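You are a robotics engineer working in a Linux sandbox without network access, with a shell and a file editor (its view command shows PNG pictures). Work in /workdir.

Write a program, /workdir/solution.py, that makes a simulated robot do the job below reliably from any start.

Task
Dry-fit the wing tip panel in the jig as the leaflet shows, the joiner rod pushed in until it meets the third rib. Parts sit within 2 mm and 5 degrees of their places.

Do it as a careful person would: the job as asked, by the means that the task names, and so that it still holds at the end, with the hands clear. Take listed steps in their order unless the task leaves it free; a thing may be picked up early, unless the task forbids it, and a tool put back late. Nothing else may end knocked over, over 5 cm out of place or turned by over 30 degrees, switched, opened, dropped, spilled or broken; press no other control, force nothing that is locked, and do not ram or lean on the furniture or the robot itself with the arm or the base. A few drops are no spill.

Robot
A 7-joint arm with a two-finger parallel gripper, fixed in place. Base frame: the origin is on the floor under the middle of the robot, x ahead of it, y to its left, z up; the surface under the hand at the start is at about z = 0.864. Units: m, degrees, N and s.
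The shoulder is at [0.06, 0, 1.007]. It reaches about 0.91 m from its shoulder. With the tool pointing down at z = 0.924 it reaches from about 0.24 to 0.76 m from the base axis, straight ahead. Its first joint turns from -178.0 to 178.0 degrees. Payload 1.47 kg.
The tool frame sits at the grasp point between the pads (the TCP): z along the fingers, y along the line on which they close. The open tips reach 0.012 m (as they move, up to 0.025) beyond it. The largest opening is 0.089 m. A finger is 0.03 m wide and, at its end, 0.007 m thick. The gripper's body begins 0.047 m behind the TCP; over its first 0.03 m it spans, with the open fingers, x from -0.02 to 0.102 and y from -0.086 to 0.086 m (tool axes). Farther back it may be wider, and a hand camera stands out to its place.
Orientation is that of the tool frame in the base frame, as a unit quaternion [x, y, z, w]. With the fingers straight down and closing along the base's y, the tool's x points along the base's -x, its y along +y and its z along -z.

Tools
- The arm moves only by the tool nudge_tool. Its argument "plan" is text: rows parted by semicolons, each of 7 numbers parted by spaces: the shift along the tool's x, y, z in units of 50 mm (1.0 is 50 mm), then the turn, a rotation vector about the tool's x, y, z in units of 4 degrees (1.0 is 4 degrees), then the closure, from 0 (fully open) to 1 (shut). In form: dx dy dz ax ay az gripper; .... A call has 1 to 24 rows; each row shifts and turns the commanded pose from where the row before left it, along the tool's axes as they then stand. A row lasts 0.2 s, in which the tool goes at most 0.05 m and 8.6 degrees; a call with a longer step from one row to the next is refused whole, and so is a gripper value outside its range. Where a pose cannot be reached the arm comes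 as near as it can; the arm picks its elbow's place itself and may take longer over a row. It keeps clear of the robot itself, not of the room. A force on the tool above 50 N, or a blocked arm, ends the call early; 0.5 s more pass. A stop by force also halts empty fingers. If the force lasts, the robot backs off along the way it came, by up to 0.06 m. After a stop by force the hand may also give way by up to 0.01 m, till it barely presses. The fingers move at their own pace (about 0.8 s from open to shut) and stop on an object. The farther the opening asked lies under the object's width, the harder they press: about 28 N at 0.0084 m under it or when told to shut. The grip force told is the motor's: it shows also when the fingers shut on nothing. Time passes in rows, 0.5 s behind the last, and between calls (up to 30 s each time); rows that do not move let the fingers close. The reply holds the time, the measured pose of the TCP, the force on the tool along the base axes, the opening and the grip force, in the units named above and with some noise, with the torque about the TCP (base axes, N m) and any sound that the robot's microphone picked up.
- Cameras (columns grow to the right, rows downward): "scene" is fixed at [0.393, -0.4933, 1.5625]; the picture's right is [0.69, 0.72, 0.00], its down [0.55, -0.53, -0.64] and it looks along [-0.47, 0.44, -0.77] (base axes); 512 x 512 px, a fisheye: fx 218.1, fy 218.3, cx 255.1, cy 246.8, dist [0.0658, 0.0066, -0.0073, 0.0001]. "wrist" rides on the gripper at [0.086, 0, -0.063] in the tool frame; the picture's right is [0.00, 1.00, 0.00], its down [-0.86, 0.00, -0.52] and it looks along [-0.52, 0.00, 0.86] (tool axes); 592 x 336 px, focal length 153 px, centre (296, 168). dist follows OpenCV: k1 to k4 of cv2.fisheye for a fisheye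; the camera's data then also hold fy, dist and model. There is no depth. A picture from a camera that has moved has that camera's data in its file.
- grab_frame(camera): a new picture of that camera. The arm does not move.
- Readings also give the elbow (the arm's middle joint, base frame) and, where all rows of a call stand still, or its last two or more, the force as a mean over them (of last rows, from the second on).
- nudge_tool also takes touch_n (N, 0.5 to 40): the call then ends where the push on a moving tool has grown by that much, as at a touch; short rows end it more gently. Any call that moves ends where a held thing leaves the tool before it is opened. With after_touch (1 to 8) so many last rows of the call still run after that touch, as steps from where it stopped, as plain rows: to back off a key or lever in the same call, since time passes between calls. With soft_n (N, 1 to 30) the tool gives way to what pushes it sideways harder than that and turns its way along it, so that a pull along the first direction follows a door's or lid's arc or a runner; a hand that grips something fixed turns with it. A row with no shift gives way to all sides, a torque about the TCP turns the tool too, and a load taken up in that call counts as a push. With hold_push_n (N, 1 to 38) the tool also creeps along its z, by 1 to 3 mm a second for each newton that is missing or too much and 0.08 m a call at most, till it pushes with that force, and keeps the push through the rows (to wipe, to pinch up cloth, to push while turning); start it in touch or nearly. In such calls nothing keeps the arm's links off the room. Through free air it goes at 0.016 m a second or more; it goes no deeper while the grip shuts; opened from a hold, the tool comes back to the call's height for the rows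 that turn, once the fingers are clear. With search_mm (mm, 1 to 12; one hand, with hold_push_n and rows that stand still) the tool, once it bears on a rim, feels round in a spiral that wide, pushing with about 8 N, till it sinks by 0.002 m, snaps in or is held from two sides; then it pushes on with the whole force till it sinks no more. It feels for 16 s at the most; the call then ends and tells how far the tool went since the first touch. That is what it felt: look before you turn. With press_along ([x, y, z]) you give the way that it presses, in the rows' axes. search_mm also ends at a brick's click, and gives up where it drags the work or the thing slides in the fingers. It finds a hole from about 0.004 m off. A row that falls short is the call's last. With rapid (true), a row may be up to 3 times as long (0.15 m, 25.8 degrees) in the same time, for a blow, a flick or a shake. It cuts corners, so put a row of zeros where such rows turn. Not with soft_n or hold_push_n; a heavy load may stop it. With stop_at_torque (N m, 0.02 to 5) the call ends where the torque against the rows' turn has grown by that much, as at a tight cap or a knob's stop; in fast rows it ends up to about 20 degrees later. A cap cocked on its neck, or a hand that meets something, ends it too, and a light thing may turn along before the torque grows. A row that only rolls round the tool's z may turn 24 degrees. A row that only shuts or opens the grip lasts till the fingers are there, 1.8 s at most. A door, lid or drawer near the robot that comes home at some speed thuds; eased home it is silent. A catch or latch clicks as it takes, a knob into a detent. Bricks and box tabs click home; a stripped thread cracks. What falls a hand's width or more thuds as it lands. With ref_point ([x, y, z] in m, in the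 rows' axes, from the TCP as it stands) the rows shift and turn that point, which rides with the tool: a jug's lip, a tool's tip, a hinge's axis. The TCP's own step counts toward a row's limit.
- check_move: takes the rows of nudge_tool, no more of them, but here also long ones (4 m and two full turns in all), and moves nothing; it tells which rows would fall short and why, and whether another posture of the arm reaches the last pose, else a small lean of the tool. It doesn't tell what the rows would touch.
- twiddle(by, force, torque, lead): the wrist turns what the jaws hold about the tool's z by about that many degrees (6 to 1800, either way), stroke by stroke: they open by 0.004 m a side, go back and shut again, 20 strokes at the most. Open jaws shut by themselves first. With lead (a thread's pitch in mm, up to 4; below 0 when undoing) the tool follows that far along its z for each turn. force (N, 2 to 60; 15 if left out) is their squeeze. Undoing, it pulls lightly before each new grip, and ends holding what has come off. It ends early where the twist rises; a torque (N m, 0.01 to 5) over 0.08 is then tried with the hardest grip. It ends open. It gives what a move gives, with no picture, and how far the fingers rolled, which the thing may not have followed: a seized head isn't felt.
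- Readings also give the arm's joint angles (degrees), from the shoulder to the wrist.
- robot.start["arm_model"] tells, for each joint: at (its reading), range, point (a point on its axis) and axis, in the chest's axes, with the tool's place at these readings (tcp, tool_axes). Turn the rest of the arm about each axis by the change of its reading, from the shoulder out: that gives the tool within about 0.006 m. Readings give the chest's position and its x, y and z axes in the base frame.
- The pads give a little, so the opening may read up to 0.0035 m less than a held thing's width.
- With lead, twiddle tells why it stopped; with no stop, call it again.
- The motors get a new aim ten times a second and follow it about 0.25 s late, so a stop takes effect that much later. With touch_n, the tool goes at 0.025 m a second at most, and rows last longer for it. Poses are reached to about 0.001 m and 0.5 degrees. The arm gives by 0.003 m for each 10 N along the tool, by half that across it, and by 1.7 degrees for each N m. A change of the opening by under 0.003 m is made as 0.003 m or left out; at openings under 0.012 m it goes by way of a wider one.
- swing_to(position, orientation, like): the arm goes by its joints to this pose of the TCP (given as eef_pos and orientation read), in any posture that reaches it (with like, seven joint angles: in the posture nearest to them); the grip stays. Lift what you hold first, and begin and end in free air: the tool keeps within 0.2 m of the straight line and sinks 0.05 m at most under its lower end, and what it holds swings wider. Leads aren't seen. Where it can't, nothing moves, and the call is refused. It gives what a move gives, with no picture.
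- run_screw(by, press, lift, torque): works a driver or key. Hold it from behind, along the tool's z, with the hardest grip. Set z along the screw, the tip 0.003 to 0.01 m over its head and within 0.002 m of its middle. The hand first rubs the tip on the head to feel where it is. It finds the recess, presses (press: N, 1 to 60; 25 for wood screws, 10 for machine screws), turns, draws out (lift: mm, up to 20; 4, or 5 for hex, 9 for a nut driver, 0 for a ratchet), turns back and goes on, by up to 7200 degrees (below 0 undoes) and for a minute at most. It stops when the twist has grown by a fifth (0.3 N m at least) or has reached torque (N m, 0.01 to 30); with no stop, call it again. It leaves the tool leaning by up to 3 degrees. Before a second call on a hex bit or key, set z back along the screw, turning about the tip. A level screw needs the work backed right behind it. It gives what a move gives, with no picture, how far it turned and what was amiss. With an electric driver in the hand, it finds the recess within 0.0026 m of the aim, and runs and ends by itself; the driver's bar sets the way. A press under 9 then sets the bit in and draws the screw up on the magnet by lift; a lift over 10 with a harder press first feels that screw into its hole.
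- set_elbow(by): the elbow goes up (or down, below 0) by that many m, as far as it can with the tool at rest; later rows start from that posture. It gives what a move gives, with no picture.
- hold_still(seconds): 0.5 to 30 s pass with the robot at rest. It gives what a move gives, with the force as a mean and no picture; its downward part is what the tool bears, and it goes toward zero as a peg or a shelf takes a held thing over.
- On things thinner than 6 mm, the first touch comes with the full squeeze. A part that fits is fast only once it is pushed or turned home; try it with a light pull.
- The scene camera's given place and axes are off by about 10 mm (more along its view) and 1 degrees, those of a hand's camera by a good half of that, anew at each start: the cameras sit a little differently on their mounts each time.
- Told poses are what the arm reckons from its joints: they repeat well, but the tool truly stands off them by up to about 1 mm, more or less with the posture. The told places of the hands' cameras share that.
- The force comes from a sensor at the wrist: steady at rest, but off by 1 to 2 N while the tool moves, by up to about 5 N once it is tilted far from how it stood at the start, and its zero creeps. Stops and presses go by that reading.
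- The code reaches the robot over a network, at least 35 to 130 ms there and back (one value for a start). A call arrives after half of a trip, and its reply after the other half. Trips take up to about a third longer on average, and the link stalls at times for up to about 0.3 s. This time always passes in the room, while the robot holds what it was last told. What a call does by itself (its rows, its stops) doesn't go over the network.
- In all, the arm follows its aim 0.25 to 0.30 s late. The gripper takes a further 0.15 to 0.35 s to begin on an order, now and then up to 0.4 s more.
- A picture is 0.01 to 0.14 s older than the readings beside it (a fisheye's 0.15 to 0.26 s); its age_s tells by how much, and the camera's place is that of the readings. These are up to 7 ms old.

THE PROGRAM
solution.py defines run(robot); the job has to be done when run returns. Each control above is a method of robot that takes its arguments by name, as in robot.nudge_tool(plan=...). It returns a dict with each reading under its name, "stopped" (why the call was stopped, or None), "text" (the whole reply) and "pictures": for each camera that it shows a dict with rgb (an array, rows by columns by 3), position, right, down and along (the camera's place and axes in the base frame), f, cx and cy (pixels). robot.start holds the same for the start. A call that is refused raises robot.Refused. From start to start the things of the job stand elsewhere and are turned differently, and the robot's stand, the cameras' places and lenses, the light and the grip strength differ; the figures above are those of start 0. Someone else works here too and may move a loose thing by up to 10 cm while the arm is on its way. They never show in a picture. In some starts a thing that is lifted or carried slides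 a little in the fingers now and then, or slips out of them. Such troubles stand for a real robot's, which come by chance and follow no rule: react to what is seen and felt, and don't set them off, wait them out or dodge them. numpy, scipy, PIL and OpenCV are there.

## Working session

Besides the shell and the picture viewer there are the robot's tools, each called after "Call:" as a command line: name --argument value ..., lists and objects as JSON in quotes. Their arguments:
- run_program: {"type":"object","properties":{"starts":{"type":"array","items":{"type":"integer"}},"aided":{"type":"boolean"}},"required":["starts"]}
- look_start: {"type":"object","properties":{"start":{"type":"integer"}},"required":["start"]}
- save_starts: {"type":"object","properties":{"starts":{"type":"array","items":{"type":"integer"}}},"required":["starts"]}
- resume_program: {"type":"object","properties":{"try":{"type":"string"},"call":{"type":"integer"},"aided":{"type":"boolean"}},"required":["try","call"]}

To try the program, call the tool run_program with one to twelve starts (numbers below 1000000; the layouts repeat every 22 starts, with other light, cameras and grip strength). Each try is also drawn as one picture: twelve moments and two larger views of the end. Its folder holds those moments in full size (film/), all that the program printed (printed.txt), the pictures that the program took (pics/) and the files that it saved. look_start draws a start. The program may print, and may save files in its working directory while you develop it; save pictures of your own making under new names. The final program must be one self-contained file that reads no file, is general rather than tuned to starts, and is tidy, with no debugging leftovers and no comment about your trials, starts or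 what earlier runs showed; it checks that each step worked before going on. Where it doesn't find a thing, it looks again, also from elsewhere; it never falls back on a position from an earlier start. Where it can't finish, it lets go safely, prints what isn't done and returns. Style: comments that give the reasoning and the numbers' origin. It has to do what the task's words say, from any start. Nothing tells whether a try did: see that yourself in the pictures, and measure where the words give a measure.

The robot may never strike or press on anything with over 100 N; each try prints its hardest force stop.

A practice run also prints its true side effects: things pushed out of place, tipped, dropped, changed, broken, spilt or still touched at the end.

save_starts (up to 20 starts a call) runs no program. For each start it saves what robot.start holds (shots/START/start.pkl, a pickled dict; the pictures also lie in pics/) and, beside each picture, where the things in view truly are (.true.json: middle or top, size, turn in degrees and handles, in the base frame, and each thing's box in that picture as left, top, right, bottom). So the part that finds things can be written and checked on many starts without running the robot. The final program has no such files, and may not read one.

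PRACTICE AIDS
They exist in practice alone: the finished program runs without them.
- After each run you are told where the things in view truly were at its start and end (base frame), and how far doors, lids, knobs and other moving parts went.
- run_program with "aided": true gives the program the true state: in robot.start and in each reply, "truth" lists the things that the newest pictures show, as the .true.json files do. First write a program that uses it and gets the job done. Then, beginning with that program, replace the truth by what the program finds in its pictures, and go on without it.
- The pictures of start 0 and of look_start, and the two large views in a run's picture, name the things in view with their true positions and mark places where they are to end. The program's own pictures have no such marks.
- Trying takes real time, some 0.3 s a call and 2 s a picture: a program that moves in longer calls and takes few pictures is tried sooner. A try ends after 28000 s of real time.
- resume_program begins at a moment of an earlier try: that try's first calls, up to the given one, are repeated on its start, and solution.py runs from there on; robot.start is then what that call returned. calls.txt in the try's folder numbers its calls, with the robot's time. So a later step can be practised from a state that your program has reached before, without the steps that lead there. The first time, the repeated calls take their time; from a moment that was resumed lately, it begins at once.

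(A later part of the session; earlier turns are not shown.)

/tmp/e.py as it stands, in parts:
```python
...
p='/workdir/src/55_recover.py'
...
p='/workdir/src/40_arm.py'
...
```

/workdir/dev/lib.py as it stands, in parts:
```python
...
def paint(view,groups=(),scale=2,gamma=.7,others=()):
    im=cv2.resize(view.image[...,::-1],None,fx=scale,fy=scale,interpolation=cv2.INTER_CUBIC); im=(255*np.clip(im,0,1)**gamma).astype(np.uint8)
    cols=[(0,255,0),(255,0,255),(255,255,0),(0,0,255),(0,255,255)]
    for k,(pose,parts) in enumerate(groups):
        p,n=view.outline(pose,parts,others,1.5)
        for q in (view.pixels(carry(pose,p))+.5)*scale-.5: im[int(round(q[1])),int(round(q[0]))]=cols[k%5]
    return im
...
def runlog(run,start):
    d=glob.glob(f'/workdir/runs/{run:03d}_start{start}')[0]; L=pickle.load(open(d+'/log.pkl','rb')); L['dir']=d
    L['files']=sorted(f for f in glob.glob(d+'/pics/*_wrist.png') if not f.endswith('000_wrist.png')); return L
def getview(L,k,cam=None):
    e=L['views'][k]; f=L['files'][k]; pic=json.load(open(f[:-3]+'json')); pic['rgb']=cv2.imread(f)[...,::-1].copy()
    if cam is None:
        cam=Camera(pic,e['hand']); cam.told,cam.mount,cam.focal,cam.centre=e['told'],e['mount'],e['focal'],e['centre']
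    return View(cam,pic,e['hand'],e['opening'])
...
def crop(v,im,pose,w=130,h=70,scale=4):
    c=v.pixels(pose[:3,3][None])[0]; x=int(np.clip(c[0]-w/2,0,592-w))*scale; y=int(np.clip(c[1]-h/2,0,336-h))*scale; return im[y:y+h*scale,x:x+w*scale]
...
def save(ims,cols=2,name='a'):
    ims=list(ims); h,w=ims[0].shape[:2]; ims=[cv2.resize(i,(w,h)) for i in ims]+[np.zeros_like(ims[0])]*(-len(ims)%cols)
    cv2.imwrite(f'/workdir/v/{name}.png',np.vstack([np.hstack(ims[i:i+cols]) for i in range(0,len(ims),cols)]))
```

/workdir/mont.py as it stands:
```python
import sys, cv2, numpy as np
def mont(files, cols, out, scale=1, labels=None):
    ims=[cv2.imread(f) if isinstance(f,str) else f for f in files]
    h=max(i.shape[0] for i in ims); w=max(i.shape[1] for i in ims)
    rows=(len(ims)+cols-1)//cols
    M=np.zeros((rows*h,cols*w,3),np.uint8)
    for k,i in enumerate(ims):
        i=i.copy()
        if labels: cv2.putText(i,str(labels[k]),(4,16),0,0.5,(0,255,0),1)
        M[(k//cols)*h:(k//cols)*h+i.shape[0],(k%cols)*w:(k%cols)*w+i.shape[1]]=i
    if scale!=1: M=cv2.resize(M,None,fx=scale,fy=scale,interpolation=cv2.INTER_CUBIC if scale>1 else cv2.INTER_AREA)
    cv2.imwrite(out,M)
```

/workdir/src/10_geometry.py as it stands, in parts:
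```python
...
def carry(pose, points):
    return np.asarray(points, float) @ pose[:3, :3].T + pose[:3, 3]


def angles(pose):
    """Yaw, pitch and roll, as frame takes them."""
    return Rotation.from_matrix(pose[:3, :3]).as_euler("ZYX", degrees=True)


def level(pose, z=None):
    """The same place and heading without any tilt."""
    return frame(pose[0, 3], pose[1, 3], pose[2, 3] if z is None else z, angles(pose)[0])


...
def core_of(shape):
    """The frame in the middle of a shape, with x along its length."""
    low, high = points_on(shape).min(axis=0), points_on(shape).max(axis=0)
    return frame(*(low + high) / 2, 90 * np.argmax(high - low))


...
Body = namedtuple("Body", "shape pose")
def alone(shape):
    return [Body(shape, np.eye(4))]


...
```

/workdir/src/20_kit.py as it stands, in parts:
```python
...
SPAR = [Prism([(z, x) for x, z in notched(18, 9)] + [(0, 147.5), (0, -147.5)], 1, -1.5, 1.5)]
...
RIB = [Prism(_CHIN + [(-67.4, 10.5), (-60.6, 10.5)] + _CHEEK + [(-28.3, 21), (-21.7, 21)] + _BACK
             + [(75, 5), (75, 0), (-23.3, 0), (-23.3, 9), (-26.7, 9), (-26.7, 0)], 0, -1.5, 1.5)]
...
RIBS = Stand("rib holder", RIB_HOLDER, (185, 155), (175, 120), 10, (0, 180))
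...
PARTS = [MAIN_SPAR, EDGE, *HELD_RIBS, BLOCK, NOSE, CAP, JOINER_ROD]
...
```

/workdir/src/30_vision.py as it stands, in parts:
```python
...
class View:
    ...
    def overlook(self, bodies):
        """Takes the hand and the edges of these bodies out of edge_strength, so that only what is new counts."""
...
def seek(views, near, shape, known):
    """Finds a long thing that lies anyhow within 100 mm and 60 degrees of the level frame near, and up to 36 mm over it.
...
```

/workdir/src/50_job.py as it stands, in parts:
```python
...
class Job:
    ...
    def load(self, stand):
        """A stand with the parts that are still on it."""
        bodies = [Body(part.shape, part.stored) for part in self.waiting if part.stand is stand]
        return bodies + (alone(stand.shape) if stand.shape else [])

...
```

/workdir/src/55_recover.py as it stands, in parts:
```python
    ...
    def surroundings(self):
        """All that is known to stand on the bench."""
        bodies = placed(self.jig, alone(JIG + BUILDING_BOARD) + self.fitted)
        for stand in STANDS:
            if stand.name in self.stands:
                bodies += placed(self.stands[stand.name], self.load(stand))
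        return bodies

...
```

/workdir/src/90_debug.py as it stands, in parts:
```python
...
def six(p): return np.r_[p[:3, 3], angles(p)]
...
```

View /workdir/v/a.png

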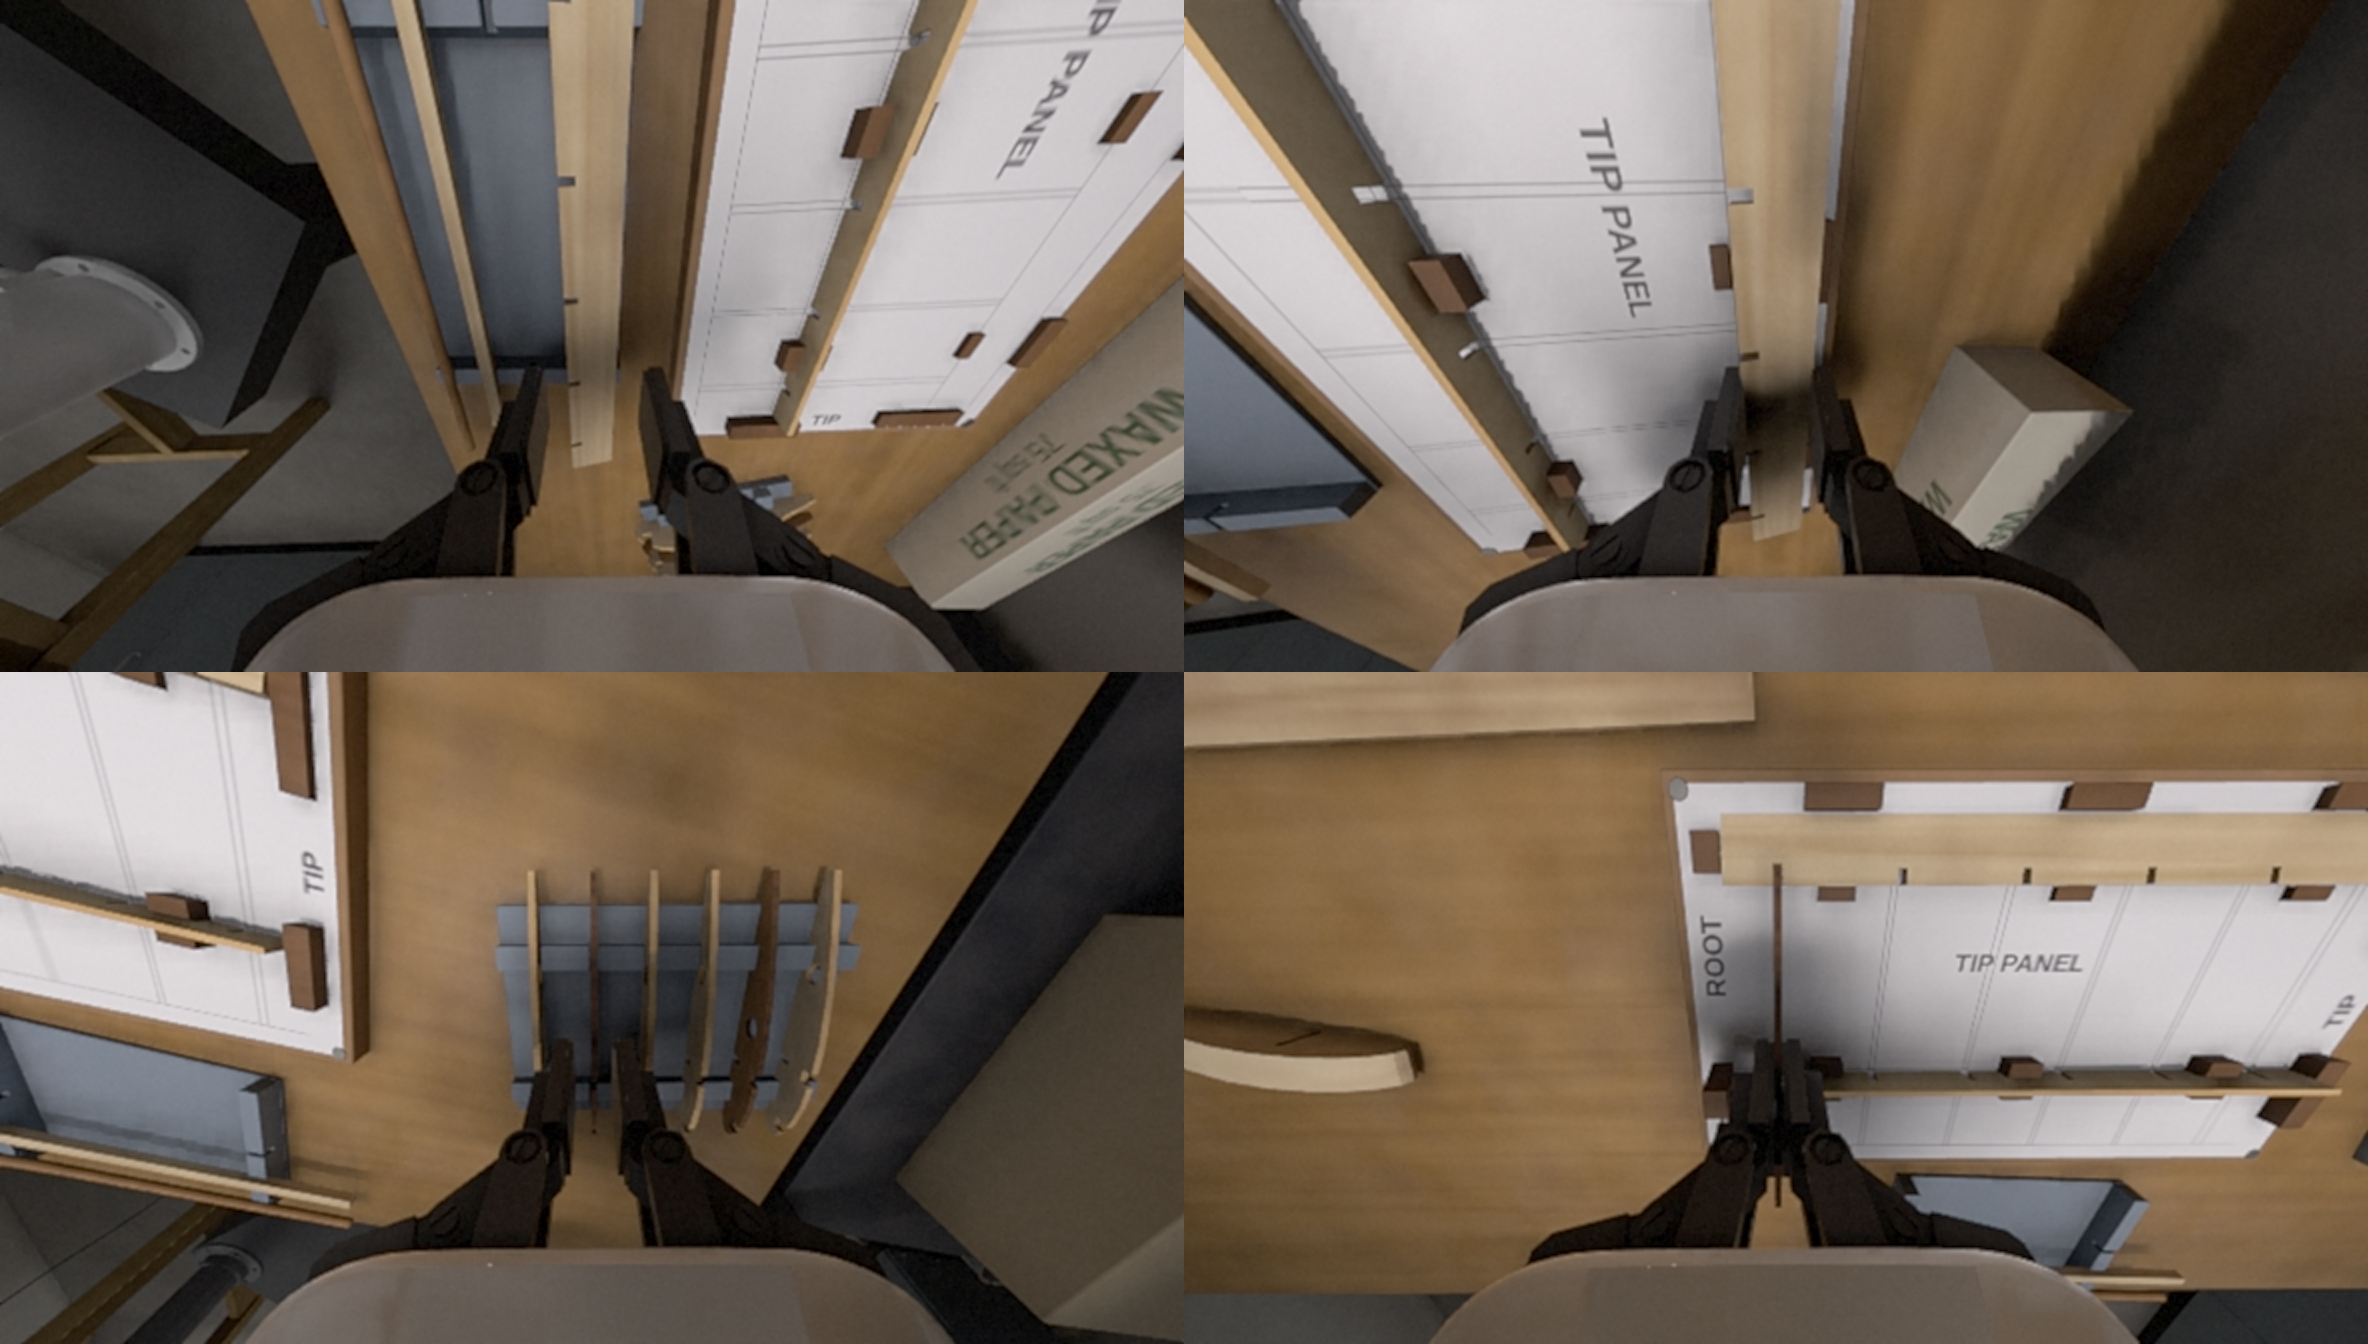

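```bash
cd /workdir && cat > dev/searches.py <<'E'
# recorded searches: job state, views and the truth
exec(open('/workdir/dev/lib.py').read())
import re,os
KEY={'main spar':'main spar','trailing edge':'trailing','leading edge dowel':'dowel','top spar':'top spar','tip block':'tip block','joiner rod':'joiner rod'}
def jobof(st):
    job=Job.__new__(Job); job.jig,job.bench,job.white,job.stands=st['jig'],st['bench'],st['white'],dict(st['stands']); job.waiting=[p for p in PARTS if p.name in st['waiting']]
    job.fitted=[Body([p.shape for p in PARTS if p.name == n][0], pose) for n, pose in st['fitted']]; return job
def missing(st):
    gone=[p for p in PARTS if p.name not in st['waiting']]; n=len(st['fitted'])
    if n<2: return PARTS[n]
    if n<8: return [p for p in PARTS if p.name==st['extra'][n-2]][0]
    return PARTS[n]
def searches(run,starts=None):
    for d in sorted(glob.glob(f'/workdir/runs/{run:03d}_start*')):
        n=int(d.split('start')[1])
        if starts and n not in starts or not os.path.exists(d+'/log.pkl'): continue
        L=runlog(run,n)
        for k,st in enumerate(L.get('searches',[])):
            part=missing(st); e=L['views'][st['first']]; T=[t for j in range(3) for t in (L['views'][st['first']+j].get('truth') or L['calls'][L['views'][st['first']+j]['call']-1]['truth'] or []) if KEY.get(part.name,' rib') in t['name']]
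            if part.shape is RIB:
                job=jobof(st); known=[(job.stands[RIBS.name]@p.stored)[:3,3] for p in job.waiting if p.shape is RIB]+[(job.jig@b.pose)[:3,3] for b in job.fitted if b.shape is RIB]
                T=[t for t in T if all(norm(1000*np.array(t['centre'][:2])-q[:2])>5 for q in known)]
            yield f'{run}/{n}/{k}',L,st,part,(T[0] if T else None)
def viewsof(L,st): return [getview(L,st['first']+j) for j in range(3)]
E
cat > /tmp/a.py <<'E'
exec(open('/workdir/dev/searches.py').read())
last=None
for run in (29,30):
  for name,L,st,part,t in searches(run):
    if t is None: print(name,part.name,None); continue
    q=(tuple(carry(inv(st['jig']),1000*np.array(t['centre'])).round(1).tolist()),round(t['yaw']-angles(st['jig'])[0]),t['tilt'])
    if q!=last: print(name,part.name[:9],*q)
    last=q
print(t)
E
python3 /tmp/a.py
```

```text
29/38/0 rib 2 of  (247.3, -106.9, 1.2) 148 90
29/38/2 rib 2 of  (7.6, -97.5, 1.2) 107 90
29/38/3 rib 2 of  (7.7, -84.7, 1.2) 71 90
29/38/7 rib 2 of  (6.9, -88.3, 1.2) 215 90
29/38/8 rib 2 of  (6.9, -88.3, 1.2) 214 90
29/39/0 rib 2 of  (234.3, 34.7, 10.7) 5 5
29/39/2 rib 2 of  (237.8, 35.4, 5.7) 0 0
29/39/3 rib 2 of  (238.5, 36.1, 5.7) 0 0
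29/39/4 rib 4 of  (294.4, 36.8, 10.7) -1 9
29/39/5 rib 4 of  (295.1, 37.5, 5.7) 0 0
29/39/6 tip block (-369.6, -133.5, -3.3) 173 0
29/39/7 leading e (37.0, -223.4, 4.7) -8 13
29/39/9 leading e (42.7, -227.6, 2.7) -7 13
29/39/10 joiner ro (-240.2, -72.0, -8.3) 39 113
29/39/11 joiner ro (-257.9, -93.9, 3.7) -19 142
29/39/12 joiner ro (-258.6, -93.2, 3.7) -19 142
29/39/14 joiner ro (-256.4, -93.9, 3.7) -19 142
30/38/0 main spar (-3.7, -184.9, 6.2) 1 76
30/38/1 main spar (16.1, -183.5, 3.2) -1 90
30/38/2 main spar (7.0, -97.9, 1.2) 0 90
30/38/3 main spar (7.0, -90.9, 1.2) 0 90
30/38/5 main spar (24.0, -89.5, 1.2) 0 90
30/38/6 main spar (43.1, -88.8, 1.2) 0 90
30/38/8 main spar (61.5, -87.4, 1.2) 0 90
30/40/0 main spar (52.3, -175.7, 6.1) -3 90
30/40/2 main spar (33.3, -174.7, 3.1) -3 90
30/40/4 main spar (10.3, -172.7, 3.1) -4 90
30/40/6 main spar (-23.7, -97.8, 1.1) 180 90
30/40/7 main spar (-23.7, -91.8, 1.1) 182 90
30/40/9 main spar (-46.7, -90.8, 1.1) 182 90
30/40/10 main spar (-7.7, -114.7, -6.9) 181 180
30/41/0 main spar (10.5, -190.2, 10.1) -2 0
30/41/1 main spar (10.5, -190.2, 3.1) 1 0
30/41/2 rib 2 of  (286.5, -22.3, 0.1) 58 90
30/41/4 rib 2 of  (287.2, -23.0, 0.1) 64 90
30/41/7 rib 2 of  (33.3, -94.1, 0.1) 177 90
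30/41/9 rib 2 of  (50.2, -94.1, 0.1) 175 90
30/41/10 rib 2 of  (63.0, -94.1, 0.1) 179 90
30/41/11 rib 2 of  (75.7, -94.1, 0.1) 181 90
30/41/12 rib 2 of  (88.4, -92.7, 0.1) 191 90
30/42/0 main spar (57.8, -187.9, 3.0) 10 90
30/42/1 main spar (72.0, -183.7, 3.0) 10 90
30/42/2 main spar (89.6, -178.8, 3.0) 10 90
30/42/3 main spar (16.9, -97.4, 1.0) 0 90
30/42/4 main spar (16.9, -91.7, 1.0) 0 90
30/42/7 main spar (34.6, -89.6, 1.0) 0 90
30/42/9 main spar (52.3, -88.9, 1.0) -1 90
30/43/0 main spar (-19.0, -162.7, 2.9) 0 90
30/43/1 main spar (-40.9, -162.0, 2.9) 0 90
30/43/2 main spar (-43.1, -99.1, 0.9) 180 90
30/43/3 main spar (-42.4, -109.7, -15.1) 180 90
30/45/0 main spar (34.0, -174.1, 3.5) -4 90
30/45/1 main spar (14.9, -171.9, 3.5) -4 90
30/45/2 main spar (-8.4, -169.8, 3.5) -4 90
30/45/3 main spar (-23.1, -98.3, 1.5) 180 90
30/45/4 main spar (34.0, -178.3, 4.5) 177 180
30/45/5 rib 2 of  (293.7, -40.9, 11.5) 17 5
30/45/6 rib 2 of  (295.9, -40.2, 6.5) 15 0
30/46/0 main spar (26.2, -172.0, 6.2) -1 67
30/46/2 main spar (-41.7, -118.2, -15.8) 180 90
30/46/4 main spar (-60.1, -116.8, -15.8) 180 90
30/46/5 main spar (17.0, -99.2, 0.2) 1 90
30/46/6 main spar (16.3, -115.4, -15.8) 0 90
30/47/0 main spar (-38.8, -176.1, 2.8) -1 90
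30/47/1 main spar (-60.7, -175.4, 2.8) -1 90
30/47/2 main spar None
30/47/3 main spar None
30/47/4 main spar (-34.5, -183.2, 3.8) 178 180
30/47/5 rib 2 of  (285.1, -104.0, 0.8) -38 90
30/47/7 rib 2 of  (-34.5, -96.9, 0.8) -109 90
30/47/8 rib 2 of  (-52.9, -95.5, 0.8) -118 90
30/47/9 rib 2 of  (-67.7, -94.8, 0.8) 195 90
30/47/10 rib 2 of  (-86.1, -94.8, 0.8) 194 90
30/47/11 rib 2 of  (-102.4, -94.1, 0.8) 189 90
30/47/12 rib 2 of  (-124.3, -94.8, 0.8) 187 90
30/47/13 rib 2 of  (-35.2, -99.0, 0.8) -102 90
{'name': 'bored root rib', 'centre': [0.174, 0.478, 0.881], 'size': [0.003, 0.15, 0.027], 'yaw': -147.0, 'tilt': 90, 'foot_top_z': [0.88, 0.883]}
```

```bash
cd /workdir && cat > /tmp/a.py <<'E'
exec(open('/workdir/dev/searches.py').read())
ims=[]
core=core_of(SPAR)
for name,L,st,part,t in searches(30,[45,47,42,43]):
    if name.split('/')[2]!='0': continue
    V=viewsof(L,st); job=jobof(st); known=job.surroundings()
    for v in V: v.overlook(known)
    found,score=seek(V,level(st['line'],job.bench),part.shape,known); print(name,six(inv(job.jig)@found@core),score)
    v=V[1]; ims.append(crop(v,paint(v,scale=4),found,300,110)); ims.append(crop(v,paint(v,[(found,alone(SPAR))],scale=4),found,300,110))
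save(ims)
E
python3 /tmp/a.py
```

```text
30/42/0 [  58.1  -187.48    3.29   10.27   -0.01   88.38] 0.6278430968523026
30/43/0 [ -18.25 -162.55    3.41    0.1    -0.03  -90.43] 0.47148747742176056
30/45/0 [  34.2  -174.8     3.22   -4.26    0.02  -91.21] 0.5610718131065369
30/47/0 [ -38.01 -175.63    3.1    -1.48   -0.13  -91.01] 0.5294325798749924
```

View /workdir/v/a.png

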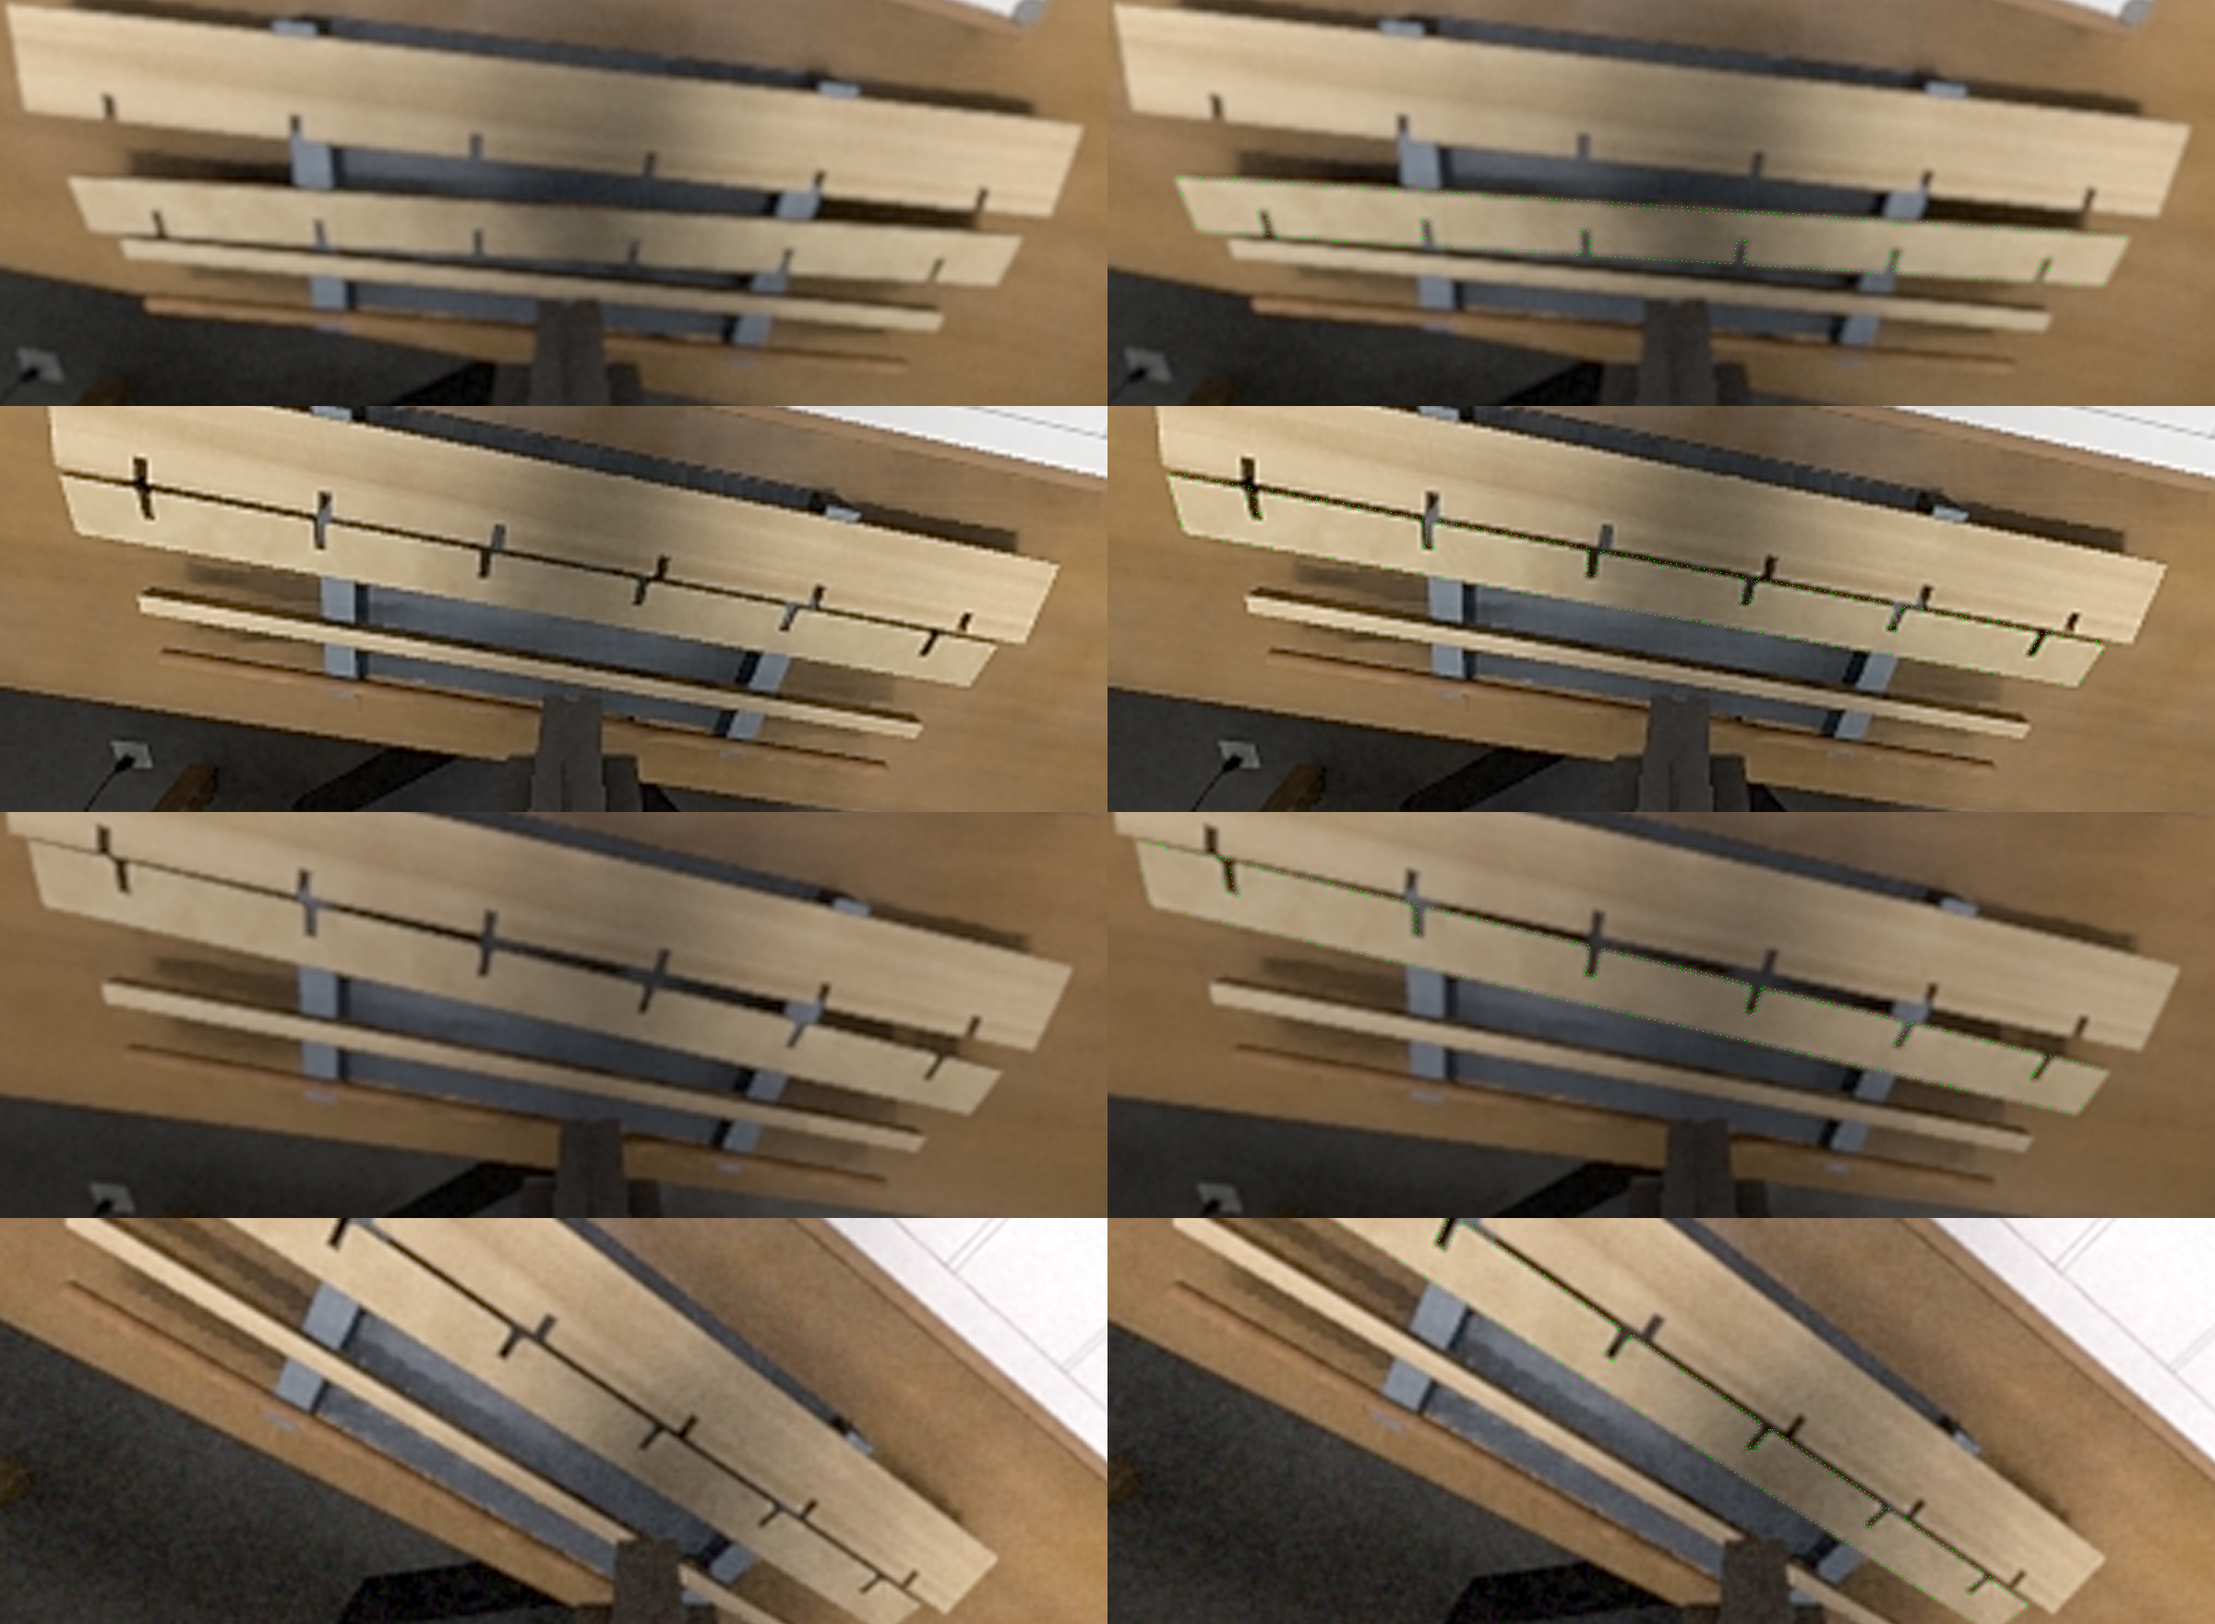

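```bash
cd /workdir && cat > /tmp/a.py <<'E'
exec(open('/workdir/dev/lib.py').read())
seen={}
for f in sorted(glob.glob('/workdir/runs/0[2-9]*/state_*.pkl')):
    n=int(f.split('start')[1].split('/')[0])%22; st=pickle.load(open(f,'rb'))
    for k,p in st['stands'].items(): seen.setdefault(n,{}).setdefault(k,inv(st['jig'])@p)
for n in sorted(seen):
    S=seen[n]; s=S.get('stick rest'); h=S.get('rib holder')
    print(n, six(s)[[0,1,3]].round(0), 'rear', carry(s,[[-80,50,0],[80,50,0]])[:,1].round(0), 'holder', None if h is None else (six(h)[[0,1,3]].round(0), carry(h,[[-90,75,0],[-90,-75,0]])[:,0].round(0)))
E
python3 /tmp/a.py
```

```text
0 [  -4. -177.   -4.] rear [-122. -132.] holder (array([ 309., -107.,  -27.]), array([264., 195.]))
1 [  34. -179.   -3.] rear [-126. -133.] holder (array([336., -29.,  15.]), array([230., 268.]))
2 [  30. -180.   -3.] rear [-126. -135.] holder (array([294., -27.,   9.]), array([193., 217.]))
3 [ -34. -182.   -2.] rear [-130. -135.] holder (array([334., -91.,  18.]), array([225., 272.]))
4 [   3. -170.   -3.] rear [-116. -123.] holder (array([ 304., -116.,   16.]), array([197., 239.]))
5 [ -34. -181.    7.] rear [-141. -123.] holder (array([ 318., -138.,  -20.]), array([260., 207.]))
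6 [  17. -181.    7.] rear [-141. -121.] holder (array([ 288., -130.,   -3.]), array([202., 194.]))
7 [  -9. -191.    1.] rear [-142. -139.] holder (array([ 268., -147.,   -9.]), array([191., 167.]))
8 [ -13. -180.   -5.] rear [-123. -138.] holder (array([ 284., -135.,  -12.]), array([211., 181.]))
9 [   7. -179.   -7.] rear [-120. -138.] holder (array([ 317., -128.,   18.]), array([208., 254.]))
10 [ -31. -180.   -9.] rear [-118. -144.] holder (array([335., -60., -35.]), array([304., 218.]))
11 [  27. -189.   -2.] rear [-137. -141.] holder (array([308., -65., -23.]), array([255., 196.]))
12 [  21. -184.   -4.] rear [-129. -140.] holder (array([ 312., -124.,  -19.]), array([251., 202.]))
13 [   1. -177.    5.] rear [-135. -120.] holder (array([333.,   8., -12.]), array([260., 230.]))
14 [ -26. -168.    0.] rear [-118. -118.] holder (array([312., -54.,  29.]), array([197., 269.]))
16 [  -1. -174.   -2.] rear [-121. -127.] holder (array([ 279., -112.,   -3.]), array([194., 185.]))
17 [  48. -183.   -7.] rear [-123. -143.] holder (array([252.,  35.,   0.]), array([162., 163.]))
18 [  51. -183.   -5.] rear [-126. -141.] holder (array([319.,  14.,  12.]), array([215., 247.]))
19 [  11. -190.    1.] rear [-141. -140.] holder (array([320., -35., -19.]), array([259., 210.]))
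21 [ -14. -170.   -0.] rear [-120. -120.] holder (array([329., -74., -14.]), array([259., 224.]))
```

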